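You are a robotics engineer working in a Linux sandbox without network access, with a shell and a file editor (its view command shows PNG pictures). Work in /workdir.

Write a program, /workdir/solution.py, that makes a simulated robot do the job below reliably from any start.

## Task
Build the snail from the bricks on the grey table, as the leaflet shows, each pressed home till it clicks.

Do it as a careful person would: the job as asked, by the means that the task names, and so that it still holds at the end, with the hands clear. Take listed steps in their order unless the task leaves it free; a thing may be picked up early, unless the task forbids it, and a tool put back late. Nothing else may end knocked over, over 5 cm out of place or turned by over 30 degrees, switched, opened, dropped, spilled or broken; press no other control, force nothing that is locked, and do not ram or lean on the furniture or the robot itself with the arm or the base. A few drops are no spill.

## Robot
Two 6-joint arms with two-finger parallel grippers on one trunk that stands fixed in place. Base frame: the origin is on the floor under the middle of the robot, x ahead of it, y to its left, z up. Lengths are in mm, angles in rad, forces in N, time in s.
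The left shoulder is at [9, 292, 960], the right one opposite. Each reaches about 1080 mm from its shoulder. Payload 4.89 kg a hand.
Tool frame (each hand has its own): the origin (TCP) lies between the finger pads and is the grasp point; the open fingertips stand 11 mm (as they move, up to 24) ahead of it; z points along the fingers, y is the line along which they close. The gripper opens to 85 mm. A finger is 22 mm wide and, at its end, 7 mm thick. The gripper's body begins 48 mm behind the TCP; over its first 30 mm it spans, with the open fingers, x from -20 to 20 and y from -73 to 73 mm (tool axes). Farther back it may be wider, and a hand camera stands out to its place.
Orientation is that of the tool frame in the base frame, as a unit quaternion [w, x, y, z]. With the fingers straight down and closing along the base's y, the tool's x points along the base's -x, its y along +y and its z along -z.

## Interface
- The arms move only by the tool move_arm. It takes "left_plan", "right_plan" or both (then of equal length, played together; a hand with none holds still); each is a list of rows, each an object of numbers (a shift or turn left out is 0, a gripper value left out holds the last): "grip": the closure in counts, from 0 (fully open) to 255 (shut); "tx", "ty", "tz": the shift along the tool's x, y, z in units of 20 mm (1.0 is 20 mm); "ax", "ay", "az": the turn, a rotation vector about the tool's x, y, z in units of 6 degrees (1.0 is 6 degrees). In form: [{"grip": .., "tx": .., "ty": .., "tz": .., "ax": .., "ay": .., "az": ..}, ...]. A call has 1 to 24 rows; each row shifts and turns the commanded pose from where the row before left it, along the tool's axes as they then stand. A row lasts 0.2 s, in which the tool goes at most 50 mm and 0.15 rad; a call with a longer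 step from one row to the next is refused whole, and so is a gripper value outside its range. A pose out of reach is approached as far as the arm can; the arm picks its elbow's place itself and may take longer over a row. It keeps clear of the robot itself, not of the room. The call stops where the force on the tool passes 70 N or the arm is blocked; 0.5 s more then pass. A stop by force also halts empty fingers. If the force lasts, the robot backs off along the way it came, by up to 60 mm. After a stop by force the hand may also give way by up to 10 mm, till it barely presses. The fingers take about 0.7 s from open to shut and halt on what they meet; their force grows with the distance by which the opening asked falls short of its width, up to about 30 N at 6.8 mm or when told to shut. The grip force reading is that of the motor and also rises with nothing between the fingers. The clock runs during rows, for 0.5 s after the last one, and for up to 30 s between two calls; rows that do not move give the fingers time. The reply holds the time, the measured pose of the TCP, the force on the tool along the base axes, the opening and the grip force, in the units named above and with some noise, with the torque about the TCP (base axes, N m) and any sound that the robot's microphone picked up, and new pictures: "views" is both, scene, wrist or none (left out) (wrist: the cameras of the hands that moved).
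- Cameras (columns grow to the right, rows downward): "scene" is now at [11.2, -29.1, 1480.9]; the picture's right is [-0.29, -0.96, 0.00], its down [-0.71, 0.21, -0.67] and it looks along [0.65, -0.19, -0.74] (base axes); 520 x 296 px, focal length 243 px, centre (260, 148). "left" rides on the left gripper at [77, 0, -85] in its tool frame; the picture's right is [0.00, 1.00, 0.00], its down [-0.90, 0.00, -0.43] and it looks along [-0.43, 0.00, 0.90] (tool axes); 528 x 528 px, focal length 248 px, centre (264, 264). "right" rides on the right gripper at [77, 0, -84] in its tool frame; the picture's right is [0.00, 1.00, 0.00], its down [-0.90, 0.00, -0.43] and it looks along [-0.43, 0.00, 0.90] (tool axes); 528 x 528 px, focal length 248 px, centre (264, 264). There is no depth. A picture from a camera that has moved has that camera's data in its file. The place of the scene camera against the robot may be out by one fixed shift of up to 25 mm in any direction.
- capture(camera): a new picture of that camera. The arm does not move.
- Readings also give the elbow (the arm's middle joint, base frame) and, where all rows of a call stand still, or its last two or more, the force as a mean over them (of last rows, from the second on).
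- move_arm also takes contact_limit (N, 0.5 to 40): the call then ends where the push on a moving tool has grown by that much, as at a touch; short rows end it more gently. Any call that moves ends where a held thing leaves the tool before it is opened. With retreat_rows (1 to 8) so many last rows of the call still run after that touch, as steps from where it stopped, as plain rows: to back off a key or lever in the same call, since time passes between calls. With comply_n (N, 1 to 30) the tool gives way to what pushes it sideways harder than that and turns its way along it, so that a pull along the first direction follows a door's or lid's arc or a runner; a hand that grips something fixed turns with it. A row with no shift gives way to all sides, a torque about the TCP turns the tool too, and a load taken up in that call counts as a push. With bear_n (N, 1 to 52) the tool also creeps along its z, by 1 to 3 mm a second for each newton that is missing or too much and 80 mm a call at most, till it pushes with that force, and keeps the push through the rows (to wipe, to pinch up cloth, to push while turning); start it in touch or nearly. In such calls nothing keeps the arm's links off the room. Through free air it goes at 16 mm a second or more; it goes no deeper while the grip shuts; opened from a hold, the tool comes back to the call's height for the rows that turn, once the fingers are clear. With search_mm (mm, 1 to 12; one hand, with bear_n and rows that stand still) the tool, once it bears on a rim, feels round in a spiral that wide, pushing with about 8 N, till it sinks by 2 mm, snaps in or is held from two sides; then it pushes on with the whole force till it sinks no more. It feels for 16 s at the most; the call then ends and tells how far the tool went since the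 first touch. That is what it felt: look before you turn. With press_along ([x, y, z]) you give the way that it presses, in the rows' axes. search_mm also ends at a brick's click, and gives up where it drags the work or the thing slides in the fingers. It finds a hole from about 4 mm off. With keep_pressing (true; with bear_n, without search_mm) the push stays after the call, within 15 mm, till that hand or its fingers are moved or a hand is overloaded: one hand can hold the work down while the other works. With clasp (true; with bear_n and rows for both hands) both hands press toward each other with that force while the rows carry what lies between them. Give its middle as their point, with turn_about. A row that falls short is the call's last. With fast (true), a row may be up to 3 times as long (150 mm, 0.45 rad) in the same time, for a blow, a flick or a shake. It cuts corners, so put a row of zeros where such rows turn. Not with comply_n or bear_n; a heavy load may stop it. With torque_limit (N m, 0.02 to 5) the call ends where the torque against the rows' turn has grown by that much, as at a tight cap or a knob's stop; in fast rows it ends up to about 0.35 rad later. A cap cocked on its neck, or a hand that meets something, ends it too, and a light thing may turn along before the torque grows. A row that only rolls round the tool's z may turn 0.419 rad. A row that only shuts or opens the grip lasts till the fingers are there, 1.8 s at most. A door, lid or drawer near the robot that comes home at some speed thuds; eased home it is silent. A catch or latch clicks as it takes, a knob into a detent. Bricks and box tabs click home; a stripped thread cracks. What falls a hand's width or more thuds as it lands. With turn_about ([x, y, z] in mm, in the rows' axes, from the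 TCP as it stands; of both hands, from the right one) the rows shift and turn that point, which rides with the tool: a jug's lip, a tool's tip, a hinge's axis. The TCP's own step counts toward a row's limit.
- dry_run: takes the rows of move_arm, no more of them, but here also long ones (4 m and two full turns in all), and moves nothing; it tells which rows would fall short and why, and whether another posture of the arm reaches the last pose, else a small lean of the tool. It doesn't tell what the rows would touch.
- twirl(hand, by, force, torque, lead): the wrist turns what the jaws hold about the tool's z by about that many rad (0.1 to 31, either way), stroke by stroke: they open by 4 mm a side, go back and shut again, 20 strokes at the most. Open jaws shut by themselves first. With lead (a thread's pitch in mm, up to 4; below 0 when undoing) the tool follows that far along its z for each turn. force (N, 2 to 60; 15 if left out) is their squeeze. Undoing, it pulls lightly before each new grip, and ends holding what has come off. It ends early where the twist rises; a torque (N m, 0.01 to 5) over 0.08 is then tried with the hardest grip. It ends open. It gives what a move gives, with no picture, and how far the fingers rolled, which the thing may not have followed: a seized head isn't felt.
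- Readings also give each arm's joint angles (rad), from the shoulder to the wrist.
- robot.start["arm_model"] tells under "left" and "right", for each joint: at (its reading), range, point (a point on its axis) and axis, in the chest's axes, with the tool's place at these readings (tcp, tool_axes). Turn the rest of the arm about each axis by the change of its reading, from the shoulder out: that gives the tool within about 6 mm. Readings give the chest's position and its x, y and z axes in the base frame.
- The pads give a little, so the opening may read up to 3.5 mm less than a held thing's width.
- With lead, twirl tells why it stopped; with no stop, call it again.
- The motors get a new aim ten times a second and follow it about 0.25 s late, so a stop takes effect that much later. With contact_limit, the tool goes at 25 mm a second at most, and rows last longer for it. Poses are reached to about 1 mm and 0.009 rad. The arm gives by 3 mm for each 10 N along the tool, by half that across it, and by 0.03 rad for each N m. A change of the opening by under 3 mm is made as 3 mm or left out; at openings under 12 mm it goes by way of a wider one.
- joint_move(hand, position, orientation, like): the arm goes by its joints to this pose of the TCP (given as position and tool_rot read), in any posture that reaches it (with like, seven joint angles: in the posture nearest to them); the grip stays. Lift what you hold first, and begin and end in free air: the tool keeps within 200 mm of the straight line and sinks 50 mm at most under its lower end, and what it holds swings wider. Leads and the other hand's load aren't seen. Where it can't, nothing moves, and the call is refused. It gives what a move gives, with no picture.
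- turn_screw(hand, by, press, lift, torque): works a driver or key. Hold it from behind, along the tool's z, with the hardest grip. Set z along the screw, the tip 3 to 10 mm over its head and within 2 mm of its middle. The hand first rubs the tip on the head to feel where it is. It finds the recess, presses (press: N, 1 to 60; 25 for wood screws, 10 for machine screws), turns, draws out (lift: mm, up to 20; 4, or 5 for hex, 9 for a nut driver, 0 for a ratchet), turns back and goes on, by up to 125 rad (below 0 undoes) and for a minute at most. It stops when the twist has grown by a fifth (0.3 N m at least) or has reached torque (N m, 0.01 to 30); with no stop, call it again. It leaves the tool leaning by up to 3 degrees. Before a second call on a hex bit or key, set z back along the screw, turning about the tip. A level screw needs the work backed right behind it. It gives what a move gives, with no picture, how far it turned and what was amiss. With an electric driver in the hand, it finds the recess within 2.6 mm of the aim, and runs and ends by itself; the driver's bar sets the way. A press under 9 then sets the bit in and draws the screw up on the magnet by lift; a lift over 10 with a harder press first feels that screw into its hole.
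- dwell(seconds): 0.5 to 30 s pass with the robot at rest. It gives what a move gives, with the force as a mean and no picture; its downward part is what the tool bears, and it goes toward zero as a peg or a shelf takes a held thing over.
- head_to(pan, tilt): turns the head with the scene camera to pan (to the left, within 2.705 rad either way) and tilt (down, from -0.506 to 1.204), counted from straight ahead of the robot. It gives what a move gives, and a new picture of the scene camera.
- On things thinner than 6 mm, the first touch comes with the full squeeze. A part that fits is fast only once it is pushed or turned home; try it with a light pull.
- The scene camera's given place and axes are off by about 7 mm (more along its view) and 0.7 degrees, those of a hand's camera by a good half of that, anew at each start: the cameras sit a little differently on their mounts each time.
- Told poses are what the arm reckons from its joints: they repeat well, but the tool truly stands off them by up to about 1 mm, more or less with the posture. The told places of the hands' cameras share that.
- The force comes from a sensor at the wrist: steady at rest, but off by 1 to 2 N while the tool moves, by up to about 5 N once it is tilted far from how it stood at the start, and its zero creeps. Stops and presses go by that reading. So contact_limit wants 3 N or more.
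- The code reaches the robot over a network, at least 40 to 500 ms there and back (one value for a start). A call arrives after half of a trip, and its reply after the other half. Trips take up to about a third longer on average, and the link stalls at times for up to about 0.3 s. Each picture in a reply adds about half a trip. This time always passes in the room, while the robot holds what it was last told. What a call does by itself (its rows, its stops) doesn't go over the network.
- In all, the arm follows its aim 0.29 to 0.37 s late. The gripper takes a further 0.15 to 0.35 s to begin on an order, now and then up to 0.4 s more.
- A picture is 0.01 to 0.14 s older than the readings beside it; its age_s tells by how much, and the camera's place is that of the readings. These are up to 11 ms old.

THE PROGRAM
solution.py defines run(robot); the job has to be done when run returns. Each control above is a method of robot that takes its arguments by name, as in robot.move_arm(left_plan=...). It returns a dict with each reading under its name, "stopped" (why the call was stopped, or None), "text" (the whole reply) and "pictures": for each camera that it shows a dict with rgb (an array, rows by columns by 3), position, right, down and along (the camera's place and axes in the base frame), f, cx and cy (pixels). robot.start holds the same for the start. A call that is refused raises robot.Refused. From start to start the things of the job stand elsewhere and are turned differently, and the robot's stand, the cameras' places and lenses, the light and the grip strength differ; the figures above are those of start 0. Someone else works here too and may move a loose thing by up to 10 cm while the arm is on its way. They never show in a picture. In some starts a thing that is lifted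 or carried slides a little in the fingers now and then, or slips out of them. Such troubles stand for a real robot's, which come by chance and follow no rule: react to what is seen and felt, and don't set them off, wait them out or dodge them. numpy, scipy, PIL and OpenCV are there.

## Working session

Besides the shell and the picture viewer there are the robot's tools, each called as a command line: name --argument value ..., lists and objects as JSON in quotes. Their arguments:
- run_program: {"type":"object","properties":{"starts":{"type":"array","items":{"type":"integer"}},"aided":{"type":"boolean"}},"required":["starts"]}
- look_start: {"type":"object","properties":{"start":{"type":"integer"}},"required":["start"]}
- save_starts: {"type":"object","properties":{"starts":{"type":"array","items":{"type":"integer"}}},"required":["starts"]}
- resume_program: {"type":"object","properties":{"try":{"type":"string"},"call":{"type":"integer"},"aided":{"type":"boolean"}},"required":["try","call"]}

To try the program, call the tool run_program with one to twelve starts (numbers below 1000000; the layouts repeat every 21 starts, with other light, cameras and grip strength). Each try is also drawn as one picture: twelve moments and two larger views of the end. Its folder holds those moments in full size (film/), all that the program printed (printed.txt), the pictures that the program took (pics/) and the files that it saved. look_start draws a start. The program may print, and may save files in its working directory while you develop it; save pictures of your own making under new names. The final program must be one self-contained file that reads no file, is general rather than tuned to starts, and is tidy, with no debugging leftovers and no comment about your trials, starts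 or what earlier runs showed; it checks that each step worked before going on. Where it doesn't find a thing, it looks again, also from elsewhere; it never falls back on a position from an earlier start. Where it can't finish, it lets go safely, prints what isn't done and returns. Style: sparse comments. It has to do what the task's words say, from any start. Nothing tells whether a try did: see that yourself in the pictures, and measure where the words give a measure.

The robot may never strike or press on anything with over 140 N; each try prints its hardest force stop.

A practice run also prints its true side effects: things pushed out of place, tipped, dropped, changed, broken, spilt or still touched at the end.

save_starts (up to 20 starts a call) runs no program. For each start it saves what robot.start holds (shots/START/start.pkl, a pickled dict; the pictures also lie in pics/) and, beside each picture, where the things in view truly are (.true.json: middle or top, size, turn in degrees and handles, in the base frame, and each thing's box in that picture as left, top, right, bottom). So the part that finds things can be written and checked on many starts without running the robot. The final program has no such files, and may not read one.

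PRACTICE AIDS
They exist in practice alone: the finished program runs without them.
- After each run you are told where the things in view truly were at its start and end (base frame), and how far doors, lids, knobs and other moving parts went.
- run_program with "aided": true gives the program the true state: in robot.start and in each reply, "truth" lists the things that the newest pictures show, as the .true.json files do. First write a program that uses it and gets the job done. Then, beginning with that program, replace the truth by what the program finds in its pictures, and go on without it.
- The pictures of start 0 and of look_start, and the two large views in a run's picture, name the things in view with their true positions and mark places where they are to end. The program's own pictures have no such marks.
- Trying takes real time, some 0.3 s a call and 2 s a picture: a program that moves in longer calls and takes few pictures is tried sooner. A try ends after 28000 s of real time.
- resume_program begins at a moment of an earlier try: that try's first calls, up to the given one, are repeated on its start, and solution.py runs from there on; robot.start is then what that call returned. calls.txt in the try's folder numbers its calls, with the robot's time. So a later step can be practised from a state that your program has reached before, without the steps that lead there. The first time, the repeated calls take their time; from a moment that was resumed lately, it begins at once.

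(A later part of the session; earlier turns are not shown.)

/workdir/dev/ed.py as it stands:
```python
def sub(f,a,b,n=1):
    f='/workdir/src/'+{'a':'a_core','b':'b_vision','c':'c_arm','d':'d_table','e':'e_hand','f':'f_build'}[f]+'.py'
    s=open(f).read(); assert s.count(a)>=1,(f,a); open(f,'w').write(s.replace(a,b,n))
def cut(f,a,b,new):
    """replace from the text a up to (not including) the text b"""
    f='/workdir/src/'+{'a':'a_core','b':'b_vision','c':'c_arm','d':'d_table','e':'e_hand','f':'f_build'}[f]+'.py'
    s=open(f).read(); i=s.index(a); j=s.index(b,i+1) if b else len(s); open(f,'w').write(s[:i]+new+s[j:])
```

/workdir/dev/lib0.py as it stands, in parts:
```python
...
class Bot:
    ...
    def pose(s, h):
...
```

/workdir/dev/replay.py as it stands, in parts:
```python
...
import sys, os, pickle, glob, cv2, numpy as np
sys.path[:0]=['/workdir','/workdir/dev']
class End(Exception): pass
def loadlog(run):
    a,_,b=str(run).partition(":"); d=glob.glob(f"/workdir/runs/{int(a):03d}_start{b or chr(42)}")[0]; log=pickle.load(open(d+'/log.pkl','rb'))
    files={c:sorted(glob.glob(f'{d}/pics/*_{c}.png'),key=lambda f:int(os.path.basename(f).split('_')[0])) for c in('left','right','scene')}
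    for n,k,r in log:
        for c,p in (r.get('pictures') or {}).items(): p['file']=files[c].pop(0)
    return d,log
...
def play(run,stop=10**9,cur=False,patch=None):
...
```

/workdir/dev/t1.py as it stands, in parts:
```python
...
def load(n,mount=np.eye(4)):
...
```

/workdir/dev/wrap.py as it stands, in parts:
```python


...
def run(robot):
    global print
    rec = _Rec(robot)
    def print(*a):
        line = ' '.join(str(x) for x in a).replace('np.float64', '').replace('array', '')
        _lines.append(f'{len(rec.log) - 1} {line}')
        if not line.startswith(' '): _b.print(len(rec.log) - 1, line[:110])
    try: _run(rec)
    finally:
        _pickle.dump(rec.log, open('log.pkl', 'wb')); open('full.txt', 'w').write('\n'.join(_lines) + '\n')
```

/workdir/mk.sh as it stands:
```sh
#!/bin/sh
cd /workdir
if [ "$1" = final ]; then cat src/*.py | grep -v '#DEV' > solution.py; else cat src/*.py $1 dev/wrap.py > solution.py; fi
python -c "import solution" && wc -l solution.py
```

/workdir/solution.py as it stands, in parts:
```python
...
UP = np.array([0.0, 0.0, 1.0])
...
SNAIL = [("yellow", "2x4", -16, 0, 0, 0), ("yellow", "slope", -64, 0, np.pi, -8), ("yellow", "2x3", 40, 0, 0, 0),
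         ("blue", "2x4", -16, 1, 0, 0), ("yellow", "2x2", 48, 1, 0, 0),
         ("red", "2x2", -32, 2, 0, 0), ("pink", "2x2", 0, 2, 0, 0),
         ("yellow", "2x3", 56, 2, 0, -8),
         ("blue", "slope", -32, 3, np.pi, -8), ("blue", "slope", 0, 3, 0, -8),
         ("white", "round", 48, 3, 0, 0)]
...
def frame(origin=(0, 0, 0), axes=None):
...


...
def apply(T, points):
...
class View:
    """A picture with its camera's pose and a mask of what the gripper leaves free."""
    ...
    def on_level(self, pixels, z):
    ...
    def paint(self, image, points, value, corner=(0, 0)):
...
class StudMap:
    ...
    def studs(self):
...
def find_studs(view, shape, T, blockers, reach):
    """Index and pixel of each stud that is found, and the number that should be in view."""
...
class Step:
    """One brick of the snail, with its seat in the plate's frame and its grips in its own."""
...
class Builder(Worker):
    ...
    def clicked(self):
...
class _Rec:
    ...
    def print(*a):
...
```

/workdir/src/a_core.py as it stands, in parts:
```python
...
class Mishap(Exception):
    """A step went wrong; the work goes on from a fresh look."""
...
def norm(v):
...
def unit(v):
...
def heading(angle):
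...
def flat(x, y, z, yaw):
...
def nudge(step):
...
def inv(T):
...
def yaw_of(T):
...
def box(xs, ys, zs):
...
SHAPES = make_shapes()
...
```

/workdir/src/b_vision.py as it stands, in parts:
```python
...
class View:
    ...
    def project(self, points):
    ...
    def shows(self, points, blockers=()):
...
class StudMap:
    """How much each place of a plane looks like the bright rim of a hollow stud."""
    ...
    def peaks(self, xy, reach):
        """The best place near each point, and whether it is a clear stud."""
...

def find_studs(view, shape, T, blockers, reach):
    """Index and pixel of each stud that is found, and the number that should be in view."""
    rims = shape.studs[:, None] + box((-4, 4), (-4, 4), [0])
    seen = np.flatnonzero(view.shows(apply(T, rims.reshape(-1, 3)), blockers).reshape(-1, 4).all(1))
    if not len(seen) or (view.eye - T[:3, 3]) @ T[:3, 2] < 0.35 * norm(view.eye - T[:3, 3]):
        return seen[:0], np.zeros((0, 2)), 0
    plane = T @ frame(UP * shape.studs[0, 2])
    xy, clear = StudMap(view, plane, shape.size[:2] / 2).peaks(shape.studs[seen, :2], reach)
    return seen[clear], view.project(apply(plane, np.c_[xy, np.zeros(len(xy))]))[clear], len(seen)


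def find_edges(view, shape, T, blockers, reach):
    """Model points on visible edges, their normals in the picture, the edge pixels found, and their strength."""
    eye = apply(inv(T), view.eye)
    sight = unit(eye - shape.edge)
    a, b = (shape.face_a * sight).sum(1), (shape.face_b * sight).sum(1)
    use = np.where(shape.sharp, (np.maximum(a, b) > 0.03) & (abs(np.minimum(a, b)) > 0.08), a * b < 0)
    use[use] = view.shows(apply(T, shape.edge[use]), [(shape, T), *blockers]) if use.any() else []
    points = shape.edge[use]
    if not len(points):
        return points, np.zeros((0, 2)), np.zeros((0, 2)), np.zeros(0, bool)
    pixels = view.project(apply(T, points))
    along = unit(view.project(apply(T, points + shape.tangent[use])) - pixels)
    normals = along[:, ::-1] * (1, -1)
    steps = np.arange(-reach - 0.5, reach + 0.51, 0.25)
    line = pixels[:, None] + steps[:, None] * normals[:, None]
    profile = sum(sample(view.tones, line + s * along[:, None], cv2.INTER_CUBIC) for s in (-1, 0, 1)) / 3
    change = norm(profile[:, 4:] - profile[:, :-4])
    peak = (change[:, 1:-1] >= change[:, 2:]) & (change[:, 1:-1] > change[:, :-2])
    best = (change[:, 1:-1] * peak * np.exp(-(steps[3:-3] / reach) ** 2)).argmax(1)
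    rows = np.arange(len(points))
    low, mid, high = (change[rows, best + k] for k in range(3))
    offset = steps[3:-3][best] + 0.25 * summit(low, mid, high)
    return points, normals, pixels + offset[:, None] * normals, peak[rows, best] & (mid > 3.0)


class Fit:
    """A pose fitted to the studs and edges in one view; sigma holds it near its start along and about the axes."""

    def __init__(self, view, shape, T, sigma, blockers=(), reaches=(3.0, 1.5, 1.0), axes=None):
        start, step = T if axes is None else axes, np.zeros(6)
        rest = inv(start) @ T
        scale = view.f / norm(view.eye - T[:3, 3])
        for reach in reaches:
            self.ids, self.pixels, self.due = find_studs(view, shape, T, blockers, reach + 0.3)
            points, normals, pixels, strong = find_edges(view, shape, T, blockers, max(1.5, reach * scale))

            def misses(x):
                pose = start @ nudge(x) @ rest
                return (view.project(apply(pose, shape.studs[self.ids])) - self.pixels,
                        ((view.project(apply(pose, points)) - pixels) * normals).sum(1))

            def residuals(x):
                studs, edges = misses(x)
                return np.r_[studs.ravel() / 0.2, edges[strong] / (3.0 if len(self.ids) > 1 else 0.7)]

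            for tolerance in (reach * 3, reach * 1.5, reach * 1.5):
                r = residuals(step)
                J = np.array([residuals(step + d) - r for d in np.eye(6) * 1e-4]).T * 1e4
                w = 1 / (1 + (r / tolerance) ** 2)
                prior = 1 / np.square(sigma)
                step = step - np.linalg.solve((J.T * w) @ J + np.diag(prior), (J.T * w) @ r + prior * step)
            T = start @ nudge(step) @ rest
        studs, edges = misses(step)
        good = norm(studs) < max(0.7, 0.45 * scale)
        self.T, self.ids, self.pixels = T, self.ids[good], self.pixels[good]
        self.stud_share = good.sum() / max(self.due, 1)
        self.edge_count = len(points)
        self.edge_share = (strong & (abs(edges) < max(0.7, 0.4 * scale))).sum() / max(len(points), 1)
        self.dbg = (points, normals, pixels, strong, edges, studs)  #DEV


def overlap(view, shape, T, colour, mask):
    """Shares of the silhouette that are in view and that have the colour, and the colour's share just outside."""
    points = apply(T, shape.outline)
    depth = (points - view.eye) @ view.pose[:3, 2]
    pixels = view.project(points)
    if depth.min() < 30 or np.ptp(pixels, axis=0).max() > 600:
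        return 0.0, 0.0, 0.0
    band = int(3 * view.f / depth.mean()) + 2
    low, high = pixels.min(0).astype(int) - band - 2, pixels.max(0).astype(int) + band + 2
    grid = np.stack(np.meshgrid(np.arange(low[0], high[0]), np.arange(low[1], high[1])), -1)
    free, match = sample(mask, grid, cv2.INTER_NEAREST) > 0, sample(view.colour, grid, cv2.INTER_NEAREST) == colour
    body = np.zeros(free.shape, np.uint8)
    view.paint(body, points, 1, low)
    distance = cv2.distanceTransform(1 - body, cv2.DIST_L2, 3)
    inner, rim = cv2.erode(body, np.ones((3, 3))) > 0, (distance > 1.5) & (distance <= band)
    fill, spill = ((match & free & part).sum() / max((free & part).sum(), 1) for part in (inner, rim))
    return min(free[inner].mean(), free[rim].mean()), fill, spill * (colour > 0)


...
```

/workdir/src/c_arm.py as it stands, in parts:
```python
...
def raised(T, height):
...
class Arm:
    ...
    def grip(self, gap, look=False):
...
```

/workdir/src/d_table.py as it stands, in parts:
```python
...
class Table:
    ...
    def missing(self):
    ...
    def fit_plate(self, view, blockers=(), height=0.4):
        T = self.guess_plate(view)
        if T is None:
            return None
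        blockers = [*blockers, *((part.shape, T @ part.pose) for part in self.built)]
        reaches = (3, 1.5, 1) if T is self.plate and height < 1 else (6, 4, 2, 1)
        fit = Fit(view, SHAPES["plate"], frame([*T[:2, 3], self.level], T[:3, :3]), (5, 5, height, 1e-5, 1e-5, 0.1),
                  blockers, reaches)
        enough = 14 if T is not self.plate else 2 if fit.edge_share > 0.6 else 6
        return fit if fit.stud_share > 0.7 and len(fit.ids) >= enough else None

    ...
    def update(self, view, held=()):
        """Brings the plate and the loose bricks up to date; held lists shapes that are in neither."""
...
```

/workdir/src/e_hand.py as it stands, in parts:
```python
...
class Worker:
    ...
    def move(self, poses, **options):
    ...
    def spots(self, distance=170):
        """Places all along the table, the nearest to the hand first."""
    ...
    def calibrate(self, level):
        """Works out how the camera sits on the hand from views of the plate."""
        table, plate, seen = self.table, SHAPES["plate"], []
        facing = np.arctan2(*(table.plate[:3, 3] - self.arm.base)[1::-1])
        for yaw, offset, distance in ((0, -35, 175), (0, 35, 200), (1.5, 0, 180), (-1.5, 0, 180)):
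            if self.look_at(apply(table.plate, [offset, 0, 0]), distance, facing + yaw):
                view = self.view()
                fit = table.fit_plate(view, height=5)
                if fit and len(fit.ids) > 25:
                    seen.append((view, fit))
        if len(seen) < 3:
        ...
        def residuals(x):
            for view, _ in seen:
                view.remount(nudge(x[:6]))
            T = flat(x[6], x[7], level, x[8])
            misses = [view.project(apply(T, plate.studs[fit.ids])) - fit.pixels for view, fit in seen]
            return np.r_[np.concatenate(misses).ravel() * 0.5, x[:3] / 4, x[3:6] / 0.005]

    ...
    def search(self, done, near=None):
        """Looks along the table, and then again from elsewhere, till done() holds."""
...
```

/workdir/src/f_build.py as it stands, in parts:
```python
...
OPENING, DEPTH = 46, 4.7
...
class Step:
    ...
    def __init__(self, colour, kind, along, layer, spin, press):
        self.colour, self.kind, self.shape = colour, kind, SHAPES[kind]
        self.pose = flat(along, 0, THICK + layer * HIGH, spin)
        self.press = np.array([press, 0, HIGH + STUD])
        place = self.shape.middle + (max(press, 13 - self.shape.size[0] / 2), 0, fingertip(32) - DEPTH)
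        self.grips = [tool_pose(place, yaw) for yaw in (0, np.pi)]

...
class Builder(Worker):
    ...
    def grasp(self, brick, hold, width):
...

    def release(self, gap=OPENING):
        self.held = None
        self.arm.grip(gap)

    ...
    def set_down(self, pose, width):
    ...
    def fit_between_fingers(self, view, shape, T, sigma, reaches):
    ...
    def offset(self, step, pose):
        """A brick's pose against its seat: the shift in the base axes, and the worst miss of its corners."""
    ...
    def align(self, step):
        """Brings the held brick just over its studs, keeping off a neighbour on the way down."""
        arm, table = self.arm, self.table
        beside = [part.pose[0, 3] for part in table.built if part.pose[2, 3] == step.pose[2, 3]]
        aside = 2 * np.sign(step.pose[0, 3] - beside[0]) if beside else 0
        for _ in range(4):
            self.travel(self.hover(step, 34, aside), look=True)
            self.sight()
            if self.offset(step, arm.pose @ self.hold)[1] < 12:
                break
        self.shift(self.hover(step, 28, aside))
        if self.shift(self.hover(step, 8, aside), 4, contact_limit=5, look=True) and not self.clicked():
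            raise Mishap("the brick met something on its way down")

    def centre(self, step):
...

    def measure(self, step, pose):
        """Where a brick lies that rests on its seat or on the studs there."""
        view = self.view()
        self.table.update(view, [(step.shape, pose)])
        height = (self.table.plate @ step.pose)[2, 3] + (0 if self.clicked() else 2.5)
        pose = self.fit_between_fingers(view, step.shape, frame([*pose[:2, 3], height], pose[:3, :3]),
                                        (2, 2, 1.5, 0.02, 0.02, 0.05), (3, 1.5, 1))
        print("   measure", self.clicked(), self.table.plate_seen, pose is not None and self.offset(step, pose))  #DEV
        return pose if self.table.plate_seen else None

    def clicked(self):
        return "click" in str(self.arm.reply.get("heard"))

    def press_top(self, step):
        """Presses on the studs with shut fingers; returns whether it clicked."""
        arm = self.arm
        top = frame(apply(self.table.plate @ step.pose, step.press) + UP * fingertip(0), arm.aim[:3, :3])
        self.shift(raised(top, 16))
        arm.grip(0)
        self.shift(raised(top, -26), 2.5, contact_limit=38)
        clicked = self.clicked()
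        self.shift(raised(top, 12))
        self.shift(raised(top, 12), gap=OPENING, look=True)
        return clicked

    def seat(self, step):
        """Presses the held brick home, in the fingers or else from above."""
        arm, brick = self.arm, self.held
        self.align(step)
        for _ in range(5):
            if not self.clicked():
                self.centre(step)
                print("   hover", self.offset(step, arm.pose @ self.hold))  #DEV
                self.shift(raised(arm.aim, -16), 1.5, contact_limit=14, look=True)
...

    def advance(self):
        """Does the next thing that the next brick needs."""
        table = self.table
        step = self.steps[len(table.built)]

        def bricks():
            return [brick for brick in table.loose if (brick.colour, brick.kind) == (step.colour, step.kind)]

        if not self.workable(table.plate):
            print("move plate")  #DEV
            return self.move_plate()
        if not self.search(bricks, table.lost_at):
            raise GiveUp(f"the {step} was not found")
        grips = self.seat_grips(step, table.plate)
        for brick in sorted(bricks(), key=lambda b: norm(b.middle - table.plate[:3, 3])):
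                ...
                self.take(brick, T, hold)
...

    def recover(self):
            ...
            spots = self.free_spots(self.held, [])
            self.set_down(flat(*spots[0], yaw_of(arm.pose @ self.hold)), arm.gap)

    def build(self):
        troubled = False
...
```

View /workdir/pics/m1.png

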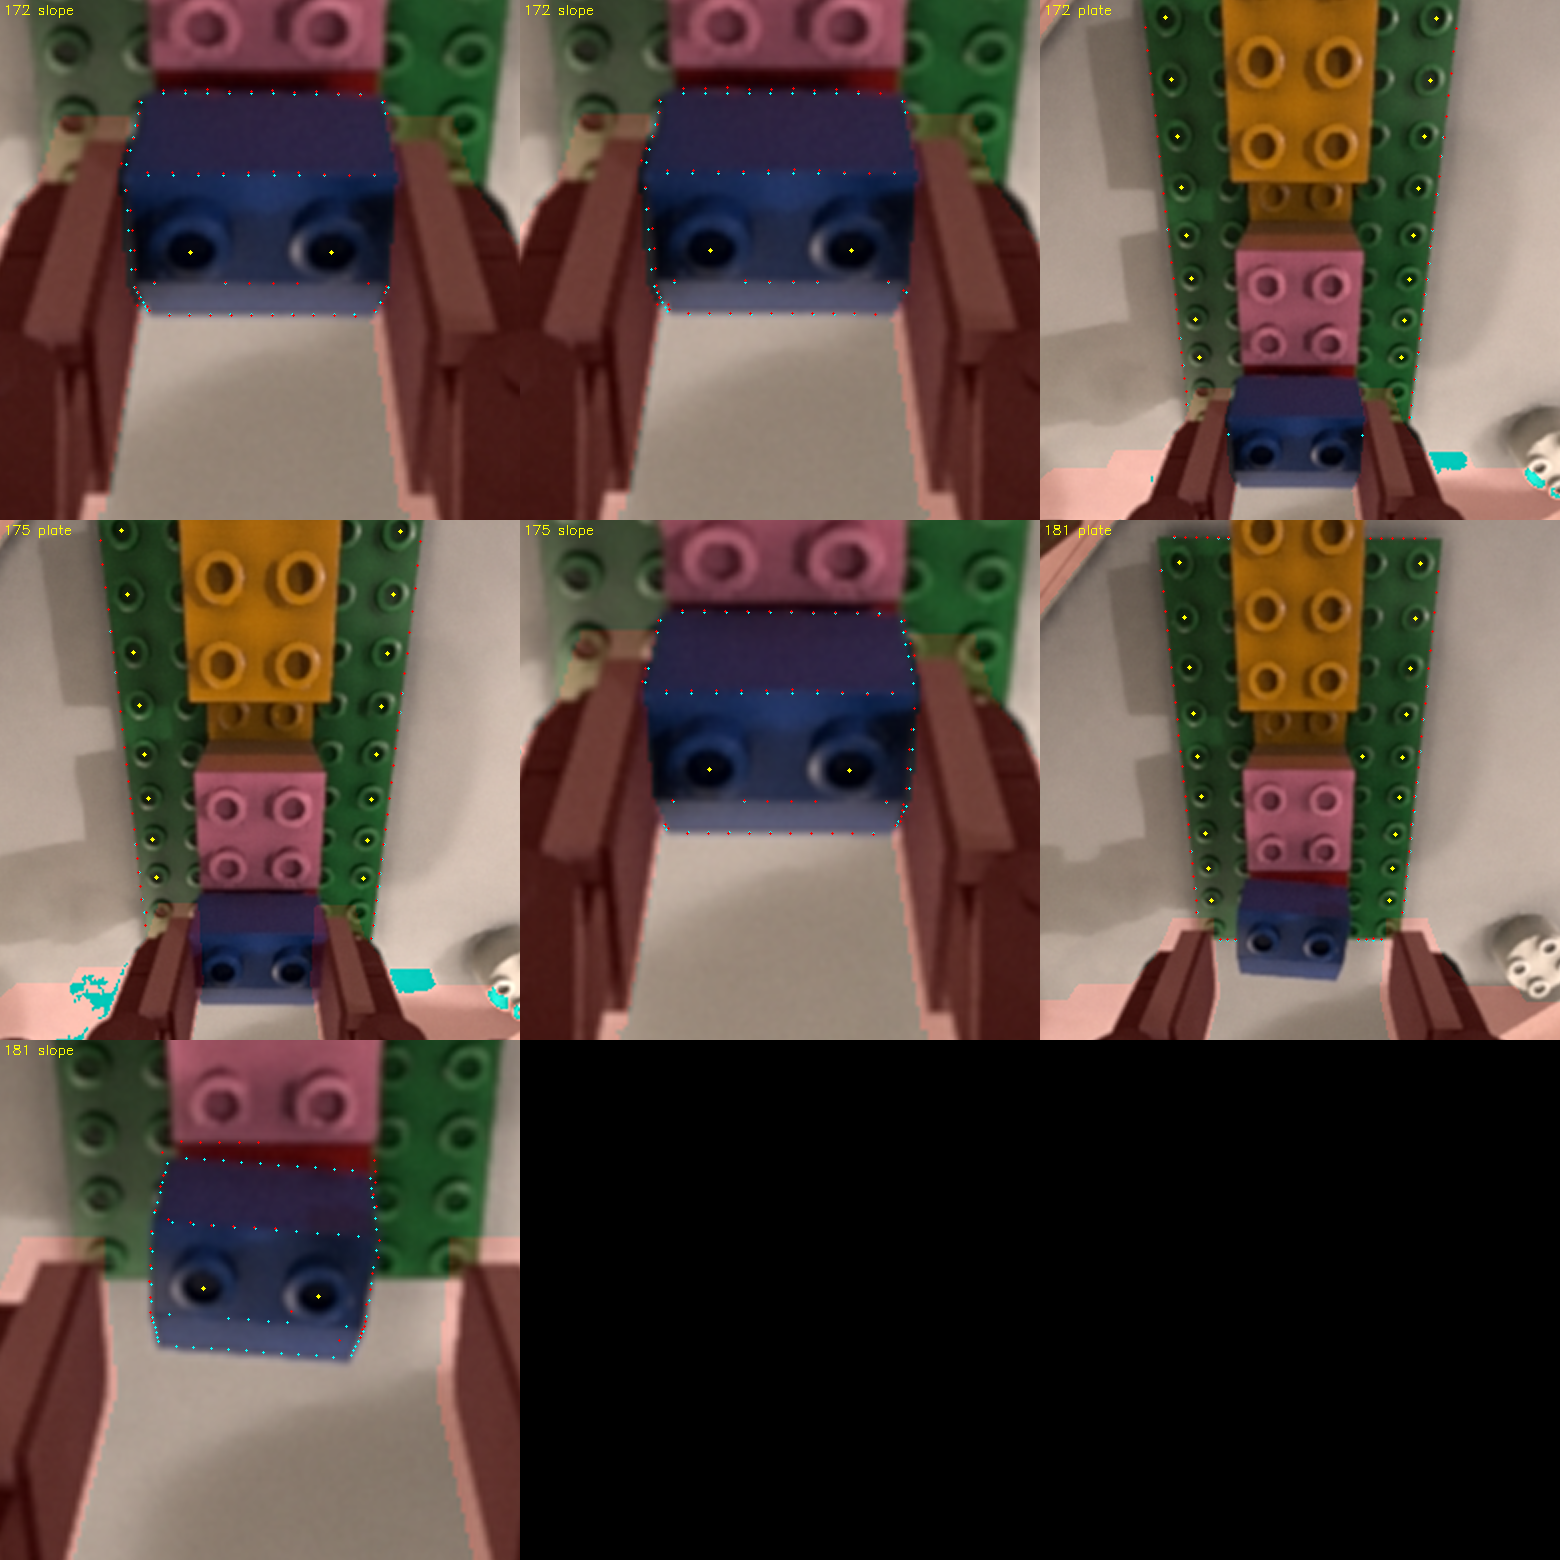

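```bash
cd /workdir; cat > dev/bias.py <<'E'
import sys; sys.path[:0]=['/workdir/dev']
from replay import *
out=[]
def patch(G):
    G['print']=lambda *a:None
    m=G['Builder'].measure
    def m2(self,step,pose):
        r=m(self,step,pose); out.append((G['rob'].k,self.arm.reply,self.mount,self.arm.pose,self.arm.gap,self.table.plate,self.table.level,len(self.table.built),self.clicked() or self.arm.gap>40,self.arm.hand)); return r
    G['Builder'].measure=m2
for run in sys.argv[1:]:
    out.clear(); play(run,patch=patch)
    pickle.dump([(k,r['pictures'][h],*rest) for k,r,*rest,h in out],open(f'/tmp/meas_{run}.pkl','wb'))
E
(python dev/bias.py 10 11:0 11:2 & python dev/bias.py 11:1 11:15 11:12; wait) | tail; cat > dev/bias2.py <<'E'
import sys,glob,pickle; sys.path[:0]=['/workdir']
from solution import *
import solution as S
steps=[Step(*e) for e in SNAIL]
for f in sorted(glob.glob('/tmp/meas_*.pkl')):
    print(f)
    for k,pic,mount,tool,gap,plate,level,n,home in pickle.load(open(f,'rb')):
        v=View(pic,mount,tool,gap); st=steps[n]; seat=plate@st.pose@frame(UP*(0 if home else 3.3))
        v.paint(v.free,apply(seat,st.shape.outline),1)
        bl=[(s.shape,plate@s.pose) for s in steps[:n]]
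        def res(shape,T,bl):
            ids,px,due=find_studs(v,shape,T,bl,2.5)
            if not len(ids): return None
            P=apply(T,shape.studs[ids]); d=v.on_level(px,P[0,2])-P
            return (d@tool[:3,:3])[:,:2].mean(0)
        own=res(st.shape,seat,bl); s=''
        for j in range(n):
            r=res(steps[j].shape,plate@steps[j].pose,bl[:j]+bl[j+1:]+[(st.shape,seat)])
            if r is not None: s+=f' {j}:{r[0]:.2f},{r[1]:.2f}'
        print(k,n,st.kind,'home' if home else 'rest',round(gap),own,'|',s)
E
python dev/bias2.py
```

```text
/tmp/meas_10.pkl
29 0 2x4 rest 32 [ 0.25 -0.14] | 
35 0 2x4 home 46 [-0.01  0.01] | 
46 1 slope home 32 [ 0.13 -0.12] |  0:0.01,-0.08
58 2 2x3 rest 32 [ 0.36 -0.05] |  0:0.02,-0.04 1:-0.17,-0.06
64 2 2x3 home 46 [ 0.07 -0.06] |  0:0.01,-0.01 1:-0.14,-0.03
76 3 2x4 rest 32 [ 0.32 -0.16] |  1:0.13,-0.12 2:0.14,-0.08
82 3 2x4 home 46 [ 0.01 -0.02] |  1:0.09,-0.11 2:0.07,-0.04
94 4 2x2 home 32 [-0.05 -0.06] |  1:0.04,0.01 3:-0.05,-0.00
106 5 2x2 home 32 [0.02 0.04] |  1:0.14,-0.17 3:0.13,0.01 4:-0.01,0.03
120 6 2x2 home 32 [ 0.02 -0.1 ] |  1:0.05,-0.07 4:0.10,-0.07 5:-0.01,0.05
133 7 2x3 home 32 [-0.05 -0.02] |  5:-0.14,0.09 6:-0.05,-0.02
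145 8 slope home 32 [-0.02  0.06] |  1:0.10,0.01 6:0.08,-0.10 7:0.02,-0.04
157 9 slope home 32 [ 0.17 -0.16] |  1:0.09,-0.09 7:0.01,-0.00 8:0.03,0.07
169 10 round home 32 [-0.06  0.14] |  8:-0.20,0.27 9:0.01,-0.01
/tmp/meas_11:0.pkl
41 0 2x4 rest 32 [ 0.29 -0.09] | 
47 0 2x4 home 46 [-0.19  0.58] | 
59 1 slope home 32 [ 0.18 -0.02] |  0:-0.06,-0.60
93 2 2x3 rest 32 [ 0.29 -0.19] |  0:-0.03,0.51 1:-0.17,-0.02
99 2 2x3 home 46 [ 0.09 -0.07] |  0:-0.02,0.52 1:-0.15,-0.07
110 3 2x4 rest 32 [0.01 0.63] |  1:0.05,-0.15 2:-0.11,-0.03
116 3 2x4 home 46 [0.03 0.64] |  1:0.01,-0.11 2:0.10,0.02
127 4 2x2 home 32 [ 0.04 -0.1 ] |  1:-0.02,-0.05 3:0.09,0.58
139 5 2x2 rest 32 [ 2.49 -0.58] |  2:0.02,0.13 3:0.09,-0.70 4:0.12,-0.02
145 5 2x2 home 46 [ 0.23 -1.14] |  2:0.09,-0.00 3:0.08,-0.74 4:0.09,-0.11
156 6 2x2 home 32 [ 0.09 -0.78] |  4:0.10,-0.05 5:0.05,-0.95
171 7 2x3 home 32 [ 0.07 -0.11] |  5:0.12,0.75 6:0.10,0.54
185 8 slope rest 32 [-0.4   0.05] |  2:-0.27,0.51 6:0.16,-0.83 7:0.19,-0.16
191 8 slope home 46 [ 0.28 -1.09] |  2:0.67,-0.01 6:0.08,-0.60 7:0.17,-0.16
202 9 slope rest 32 [1.94 0.34] |  1:0.03,-0.07 7:0.27,-0.02 8:0.20,0.60
208 9 slope home 46 [0.08 0.65] |  1:0.13,-0.08 7:0.24,0.01 8:0.13,0.64
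219 10 round home 32 [ 0.21 -0.14] |  8:0.20,0.62 9:0.17,0.52
/tmp/meas_11:1.pkl
40 0 2x4 rest 32 [0.32 0.02] | 
46 0 2x4 home 46 [-0.02 -0.3 ] | 
57 1 slope home 32 [0.03 0.03] |  0:-0.04,-0.17
69 2 2x3 rest 32 [ 0.53 -0.01] |  0:-0.11,0.32 1:-0.22,0.13
75 2 2x3 home 46 [ 0.06 -0.02] |  0:-0.16,0.33 1:-0.16,0.18
97 3 2x4 rest 32 [0.26 0.35] |  1:-0.08,0.20 2:0.31,-0.14
103 3 2x4 home 46 [-0.25  0.73] |  1:-0.09,0.21 2:-0.06,0.01
114 4 2x2 home 32 [-0.04  0.07] |  1:-0.05,0.20 3:-0.28,0.74
129 5 2x2 home 32 [-0.31 -0.33] |  2:0.03,0.06 3:0.03,-0.25 4:0.09,0.06
141 6 2x2 home 32 [-0.1  -0.18] |  4:0.10,0.14 5:-0.52,-0.20
153 7 2x3 rest 32 [-0.76 -0.7 ] |  5:-0.21,0.44 6:-0.26,0.52
156 7 2x3 home 32 [-0.03  0.34] |  5:-0.24,0.44 6:-0.28,0.54
168 8 slope home 32 [ 0.4  -0.47] |  6:0.00,-0.07 7:0.14,-0.05
180 9 slope home 32 [-0.17  0.72] |  1:0.01,0.18 7:0.24,0.35 8:-0.34,0.87
192 10 round home 32 [0.04 0.1 ] |  8:-0.45,0.92 9:-0.46,0.73
/tmp/meas_11:12.pkl
38 0 2x4 rest 32 [0.65 0.23] | 
44 0 2x4 home 46 [0.07 0.09] | 
55 1 slope home 32 [0.33 0.02] |  0:-0.01,0.00
67 2 2x3 rest 32 [0.51 0.03] |  0:-0.12,-0.02 1:-0.14,-0.02
73 2 2x3 home 46 [0.04 0.06] |  0:-0.17,-0.02 1:-0.26,-0.05
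95 3 2x4 rest 32 [0.72 0.2 ] |  2:-0.08,0.02
101 3 2x4 home 46 [0.01 0.15] |  2:-0.10,-0.00
/tmp/meas_11:15.pkl
32 0 2x4 rest 32 [ 0.58 -0.09] | 
38 0 2x4 home 46 [0.04 0.01] | 
51 1 slope rest 32 None |  0:0.10,0.05
57 1 slope home 46 [-0.19  0.14] |  0:-0.22,0.17
68 2 2x3 rest 32 [0.48 0.22] |  0:-0.13,0.11 1:-0.13,0.13
74 2 2x3 home 46 [0.07 0.12] |  0:-0.16,0.08 1:-0.11,0.10
88 3 2x4 rest 32 [0.5  0.21] |  1:-0.10,0.11 2:0.52,-0.00
94 3 2x4 home 46 [-0.1   0.21] |  1:-0.06,0.04 2:0.24,0.03
116 4 2x2 home 32 [-0.22 -0.06] |  3:0.31,-0.08
128 5 2x2 home 32 [-0.12 -0.06] |  2:-0.09,0.14 3:-0.22,0.09 4:-0.24,0.04
140 6 2x2 home 32 [-0.16 -0.  ] |  4:-0.27,0.04 5:0.13,-0.13
162 7 2x3 home 32 [-0.16  0.02] |  6:0.38,0.04
175 8 slope rest 32 [ 0.3  -0.36] |  2:0.31,0.22 6:-0.38,0.11 7:-0.31,0.11
181 8 slope home 46 [1.39 0.62] |  2:0.33,0.38 6:-0.47,0.10 7:-0.28,0.15
/tmp/meas_11:2.pkl
28 0 2x4 rest 31 [ 0.45 -0.28] | 
34 0 2x4 home 46 [ 0.14 -0.18] | 
45 1 slope home 31 [-0.05 -0.05] |  0:-0.06,-0.09
57 2 2x3 rest 31 [ 0.44 -0.07] |  0:-0.06,-0.10 1:-0.17,-0.06
63 2 2x3 home 46 [ 0.03 -0.12] |  0:-0.08,-0.11 1:-0.16,-0.05
84 3 2x4 rest 31 [ 0.2  -0.02] |  1:-0.10,-0.05 2:0.21,-0.12
90 3 2x4 home 46 [-0.07 -0.12] |  1:-0.12,-0.01 2:0.03,-0.12
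```

```bash
cd /workdir; python dev/replay.py calls 11:0 60 88; python dev/replay.py calls 11:0 137 146; python dev/replay.py calls 11:0 184 209 | grep -E " 14 | 38 "; python - <<'E'
import sys; sys.path[:0]=['dev']
from replay import *
d,log=loadlog('11:0')
for k in (67,75): print(log[k][2]['stopped'])
for k in (61,68,69,70,76,77,78,79,80):
    for t in log[k][2].get('truth') or []:
        if 'three' in t['name']: print(k,t['centre'],t['yaw'],t['tilt'])
E
grep -v "^[0-9]*    h" runs/011_start15/full.txt | head -20; grep -h level runs/011*/full.txt
```

```text
60 move 1 g 117 [752.0, -280.6, 776.3] 46.5 [0.0, 0.5, 0.5]   
61 move 1 [751.5, -280.7, 803.7] 46.5 [-0.4, 0.0, 0.4]   
62 move 7 g 117 [537.3, -179.4, 807.7] 46.5 [0.7, -0.4, 0.0]   PIC
63 move 1 [536.3, -179.2, 789.9] 46.5 [0.1, -0.3, 0.9]   
64 move 6 5 [536.4, -179.3, 770.1] 46.5 [0.5, 0.2, 0.9]   
65 move 1 g 255 [536.3, -179.3, 770.1] 31.6 [-0.1, -0.1, 1.5]   
66 move 2 [536.2, -179.4, 807.7] 25.1 [0.2, -0.3, 0.4]   
67 move 24 [536.3, -179.4, 807.8] 1.2 [0.4, -0.2, 0.8]  ght hand): the held thing left the tool; the comma PIC
68 move 1 [536.0, -179.5, 832.3] 0.0 [0.5, 0.4, -0.2]   
69 move 8 g 0 [772.4, -286.4, 867.6] 84.9 [-0.3, 0.3, 0.7]   PIC
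70 move 10 g 117 [584.9, 7.5, 807.3] 45.9 [0.4, 0.1, 0.3]   PIC
71 move 1 [585.5, 6.2, 789.9] 45.9 [0.3, -0.1, 0.6]   
72 move 6 5 [585.5, 6.2, 769.3] 45.9 [-0.2, -0.2, 0.5]   
73 move 1 g 255 [585.5, 6.2, 769.3] 31.6 [-0.1, 0.0, 0.4]   
74 move 2 [585.3, 6.1, 807.8] 31.6 [0.5, 0.2, 0.2]   
75 move 17 [692.7, -173.9, 809.9] 0.3 [0.6, 0.7, 0.6]  ght hand): the held thing left the tool; the comma PIC
76 move 1 [692.5, -174.0, 834.9] 0.0 [0.3, -0.1, -0.1]   
77 move 7 g 0 [830.3, -334.2, 868.4] 85.2 [-0.1, 0.5, 0.2]   PIC
78 move 6 g 0 [739.2, -176.1, 872.5] 85.2 [0.6, -0.3, 0.3]   PIC
79 move 8 g 117 [648.7, -117.6, 807.6] 45.9 [0.8, -0.4, 0.6]   PIC
80 move 1 [648.6, -118.0, 832.1] 45.9 [0.3, 0.1, 0.1]   
81 move 8 g 0 [830.6, -318.8, 866.7] 85.2 [0.1, 0.2, 0.4]   PIC
82 move 6 g 0 [736.5, -161.5, 872.5] 85.2 [0.7, -0.6, 0.4]   PIC
83 move 6 g 117 [636.2, -32.2, 808.2] 45.9 [0.8, -0.2, 0.6]   PIC
84 move 1 [635.4, -31.8, 790.5] 45.9 [0.1, 0.4, 1.1]   
85 move 6 5 [635.9, -31.8, 770.3] 45.9 [0.0, 0.0, 1.1]   
86 move 1 g 255 [635.7, -32.0, 770.3] 31.6 [0.1, 0.2, 1.3]   
87 move 2 [635.6, -31.9, 807.9] 31.6 [0.5, -0.2, -0.1]   
137 move 7 5 [766.8, -304.7, 822.6] 31.6 [0.2, -0.3, 0.8]   PIC
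138 move 1 [767.2, -303.8, 821.5] 31.6 [0.4, -0.1, 0.8]   
139 move 12 14 [767.4, -303.7, 818.0] 31.6 [0.4, 0.3, -0.6]  ght hand): the force on the tool changed by as muc PIC
140 move 1 g 117 [767.1, -303.8, 818.4] 46.5 [0.5, 0.0, 0.6]   
141 move 1 [765.7, -304.5, 851.4] 46.5 [0.3, 0.1, 0.7]   
142 move 1 g 255 [765.8, -304.3, 851.7] 0.0 [0.1, 0.4, 0.3]   
143 move 17 38 [766.8, -304.0, 832.5] 0.0 [0.2, -0.2, 3.9] click ight hand): the force on the tool changed by as mu 
144 move 1 [765.7, -303.8, 845.7] 0.0 [0.3, -0.2, 0.2]   
145 move 2 g 117 [765.7, -303.8, 845.8] 45.9 [0.3, 0.1, 0.1]   PIC
185 move 12 14 [767.2, -304.7, 838.9] 31.6 [0.0, -0.1, 1.8]  ght hand): the force on the tool changed by as muc PIC
189 move 17 38 [770.6, -310.2, 851.3] 0.0 [-0.5, -1.1, 4.4] click ight hand): the force on the tool changed by as mu 
202 move 12 14 [780.9, -326.6, 836.7] 31.6 [0.1, -0.3, 1.9]  ight hand): the force on the tool changed by as mu PIC
206 move 17 38 [778.3, -321.1, 851.2] 0.0 [-0.4, 1.0, 4.1] click ight hand): the force on the tool changed by as mu 
stopped in row 1 (right hand): the held thing left the tool; the commanded pose is now the measured one
stopped in row 9 (right hand): the held thing left the tool; the commanded pose is now the measured one
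61 [586.0, 6.0, 752.0] 49.0 0
61 [537.0, -179.0, 752.0] 104.0 0
68 [586.0, 6.0, 752.0] 49.0 0
68 [540.0, -181.0, 752.0] 105.0 0
69 [586.0, 6.0, 752.0] 49.0 0
69 [540.0, -181.0, 752.0] 105.0 0
70 [586.0, 6.0, 752.0] 49.0 0
70 [540.0, -181.0, 752.0] 105.0 0
76 [648.0, -118.0, 752.0] 46.0 0
76 [540.0, -181.0, 752.0] 105.0 0
77 [648.0, -118.0, 752.0] 46.0 0
77 [540.0, -181.0, 752.0] 105.0 0
78 [648.0, -118.0, 752.0] 46.0 0
78 [540.0, -181.0, 752.0] 105.0 0
79 [636.0, -33.0, 752.0] 45.0 0
79 [540.0, -181.0, 752.0] 105.0 0
80 [636.0, -33.0, 752.0] 45.0 0
80 [540.0, -181.0, 752.0] 105.0 0
22  level 739.88 mount [0.9  3.22 1.42] leaflet 90 [892.4  163.68 739.88] -136.0 218.0 16.3 [] 65.0
22  take yellow 2x4 65.0
32    measure False True (([ 0.08, -0.14,  2.62]), (0.24))
38    measure False True (([ 0.  , -0.21, -0.13]), (0.23))
39  take yellow slope 98.0
51    measure False True (([0.  , 1.  , 1.25]), (1.02))
57    measure False True (([0.09, 0.58, 1.12]), (0.62))
58  take yellow 2x3 134.5
68    measure False True (([ 0.14, -0.12,  2.51]), (0.22))
74    measure False True (([0.09, 0.45, 0.23]), (0.48))
75  take blue 2x4 165.7
88    measure False True (([0.09, 0.28, 3.08]), (0.42))
94    measure False True (([-0.01,  0.85,  0.92]), (0.9))
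95 relocate yellow 2x2
106  take yellow 2x2 223.3
116    measure True True (([0.08, 0.08, 0.12]), (0.24))
118  take red 2x2 247.0
128    measure True True (([ 0.17,  0.47, -0.51]), (0.58))
130  take pink 2x2 269.5
140    measure True True (([ 0.11,  0.24, -0.25]), (0.41))
31  level 739.56 mount [-3.   -0.29  4.59] leaflet 239 [ 898.98 -255.99  739.56] -46.5 211.0 15.7 [] 82.9
19  level 740.17 mount [ 2.08 -0.59 -4.45] leaflet 138 [ 891.12 -229.49  740.17] -45.5 208.0 15.3 [] 66.9
21  level 739.96 mount [ 4.08 -0.64  2.49] leaflet 138 [ 875.8  -220.47  739.96] -46.3 207.0 16.4 [] 63.4
22  level 739.88 mount [0.9  3.22 1.42] leaflet 90 [892.4  163.68 739.88] -136.0 218.0 16.3 [] 65.0
18  level 739.98 mount [-2.83  5.38  0.81] leaflet 202 [ 846.93 -203.77  739.98] -47.8 209.0 16.1 [] 50.2
```

```bash
cd /workdir; python - <<'E'
import sys; sys.path[:0]=['dev']
from ed import *
cut('b','def find_studs(','def find_edges(','''def find_studs(view, shape, T, blockers, reach):
    """Model point and pixel of each stud that is found, and the number that should be in view."""
    rims = shape.studs[:, None] + box((-4, 4), (-4, 4), [0])
    studs = shape.studs[view.shows(apply(T, rims.reshape(-1, 3)), blockers).reshape(-1, 4).all(1)]
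    if not len(studs) or unit(view.eye - T[:3, 3]) @ T[:3, 2] < 0.35:
        return np.zeros((0, 3)), np.zeros((0, 2)), 0
    plane = T @ frame(UP * studs[0, 2])
    xy, clear = StudMap(view, plane, shape.size[:2] / 2).peaks(studs[:, :2], reach)
    return apply(T, studs[clear]), view.project(apply(plane, np.c_[xy, np.zeros(len(xy))]))[clear], len(studs)


''')
cut('b','class Fit:','def overlap(','''class Fit:
    """A pose fitted to the studs and edges in one view; sigma holds it near its start along and about the axes.

    The studs of parts, whose poses are given in the shape's frame, count as well."""

    def __init__(self, view, shape, T, sigma, blockers=(), reaches=(3.0, 1.5, 1.0), axes=None, parts=()):
        start, step = T if axes is None else axes, np.zeros(6)
        rest = inv(start) @ T
        scale = view.f / norm(view.eye - T[:3, 3])
        for reach in reaches:
            placed = [(part, T @ pose) for part, pose in parts]
            found = [find_studs(view, *body, [*blockers, *placed[k:]], reach + 0.3)
                     for k, body in enumerate([(shape, T), *placed])]
            studs, centres = apply(inv(T), np.vstack([f[0] for f in found])), np.vstack([f[1] for f in found])
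            points, normals, pixels, strong = find_edges(view, shape, T, [*blockers, *placed], max(1.5, reach * scale))

            def misses(x):
                pose = start @ nudge(x) @ rest
                return (view.project(apply(pose, studs)) - centres,
                        ((view.project(apply(pose, points)) - pixels) * normals).sum(1))

            def residuals(x):
                of_studs, of_edges = misses(x)
                return np.r_[of_studs.ravel() / 0.2, of_edges[strong] / (3.0 if len(studs) > 1 else 0.7)]

            for tolerance in (reach * 3, reach * 1.5, reach * 1.5):
                r = residuals(step)
                J = np.array([residuals(step + d) - r for d in np.eye(6) * 1e-4]).T * 1e4
                w = 1 / (1 + (r / tolerance) ** 2)
                prior = 1 / np.square(sigma)
                step = step - np.linalg.solve((J.T * w) @ J + np.diag(prior), (J.T * w) @ r + prior * step)
            T = start @ nudge(step) @ rest
        of_studs, of_edges = misses(step)
        good = norm(of_studs) < max(0.8, 0.65 * scale)
        self.T, self.studs, self.pixels, self.due = T, studs[good], centres[good], sum(f[2] for f in found)
        self.stud_share = good.sum() / max(self.due, 1)
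        self.edge_share = (strong & (abs(of_edges) < max(0.8, 0.8 * scale))).sum() / max(len(points), 1)
        self.dbg, self.ids, self.edge_count = (points, normals, pixels, strong, of_edges, of_studs), self.studs, len(points)  #DEV


''')
sub('d','''        blockers = [*blockers, *((part.shape, T @ part.pose) for part in self.built)]
''','')
sub('d','''                  blockers, reaches)
''','''                  blockers, reaches, parts=[(part.shape, part.pose) for part in self.built])
''')
sub('d','len(fit.ids)','len(fit.studs)')
sub('e','len(fit.ids)','len(fit.studs)',9)
sub('e','table, plate, seen = self.table, SHAPES["plate"], []','table, seen = self.table, []')
sub('e','plate.studs[fit.ids]','fit.studs')
sub('f','''        self.colour, self.kind, self.shape = colour, kind, SHAPES[kind]
        self.pose''','''        self.colour, self.kind, self.shape, self.layer = colour, kind, SHAPES[kind], layer
        self.pose''')
sub('f','if part.pose[2, 3] == step.pose[2, 3]]','if part.layer == step.layer]')
cut('f','    def measure(','    def clicked(','''    def measure(self, step, pose, home=False):
        """Where a brick lies that is home, or that rests somewhere on the studs of its seat."""
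        view = self.view()
        self.table.update(view, [(step.shape, pose)])
        seat = self.table.plate @ step.pose
        if home:
            pose = self.fit_between_fingers(view, step.shape, seat, (1, 1, 0.01, 1e-4, 1e-4, 0.005), (2, 1))
        else:
            pose = self.fit_between_fingers(view, step.shape, frame([*pose[:2, 3], seat[2, 3] + 2.5], pose[:3, :3]),
                                            (4, 4, 2, 0.02, 0.02, 0.2), (6, 3, 1.5, 1))
        print("   measure", home, self.table.plate_seen, pose is not None and self.offset(step, pose))  #DEV
        return pose if self.table.plate_seen else None

''')
cut('f','    def seat(','    def advance(','''    def press_held(self, step):
        """Presses the brick onto its studs with the fingers; returns whether the studs have entered."""
        arm = self.arm
        self.centre(step)
        print("   hover", self.offset(step, arm.pose @ self.hold))  #DEV
        self.shift(raised(arm.aim, -16), 1.5, contact_limit=14, look=True)
        print("   press", self.clicked(), self.offset(step, arm.pose @ self.hold))  #DEV
        if self.clicked():
            return True
        pose = self.measure(step, arm.pose @ self.hold)
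        if pose is not None:
            self.hold = inv(arm.pose) @ pose
        shift, miss = self.offset(step, arm.pose @ self.hold)
        if shift[2] > 3.1 and miss < 1.6:
            circle = [frame(heading(k * np.pi / 6) * 1.4 - UP * (1.5 + k / 7)) @ arm.aim for k in range(13)]
            self.move(circle + [raised(arm.aim, -d) for d in np.arange(3, 17, 1.5)], contact_limit=14, look=True)
            print("   wiggle", self.clicked(), self.offset(step, arm.pose @ self.hold))  #DEV
        return shift[2] < 2 or miss < 1.6

    def seat(self, step):
        """Presses the held brick home, in the fingers or else from above."""
        arm, brick = self.arm, self.held
        self.align(step)
        for _ in range(4):
            if self.clicked() or self.press_held(step):
                pose, clicked = arm.pose @ self.hold, self.clicked()
                self.release(look=clicked)
                if clicked or self.press_top(step):
                    return self.count_in(step)
                pose = self.measure(step, pose)
                if pose is None:
                    raise Mishap(f"the {step} left its seat")
                if self.offset(step, pose)[0][2] < 1.5:
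                    self.press_top(step)
                    return self.count_in(step)
                self.shift(pose @ inv(self.hold), 8)
                self.grasp(brick, self.hold, 32)
            self.shift(raised(arm.pose, 6), look=True)
        raise Mishap(f"the {step} did not go home")

    def count_in(self, step):
        """Bricks click with a little play, so the seats on this one follow where it has come to sit."""
        table = self.table
        pose = self.measure(step, table.plate @ step.pose, home=True)
        if pose is not None:
            change = inv(table.plate) @ pose @ inv(step.pose)
            for part in [step, *(s for s in self.steps if s.layer > step.layer
                                 and abs(s.pose[0, 3] - step.pose[0, 3]) < step.shape.size[0] / 2)]:
                part.pose = change @ part.pose
        table.built.append(step)
        self.shift(raised(self.arm.aim, 28))

''')
sub('f','''    def release(self, gap=OPENING):
        self.held = None
        self.arm.grip(gap)''','''    def release(self, gap=OPENING, look=False):
        self.held = None
        self.arm.grip(gap, look)''')
sub('f','''        clicked = self.clicked()
        self.shift(raised(top, 12))''','''        clicked = self.clicked()
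        print("   top", clicked, round(arm.pose[2, 3] - top[2, 3], 1))  #DEV
        self.shift(raised(top, 12))''')
sub('f','''            self.set_down(flat(*spots[0], yaw_of(arm.pose @ self.hold)), arm.gap)
''','''            self.set_down(flat(*spots[0], yaw_of(arm.pose @ self.hold)), arm.gap)
        self.search(lambda: not table.missing(), table.lost_at)
''')
E
sed -i 's/^    try: _run(rec)$/    try: _run(rec)\n    except GiveUp as e: print("GIVEUP", e)/' dev/wrap.py; ./mk.sh
```

```text
1407 solution.py
```

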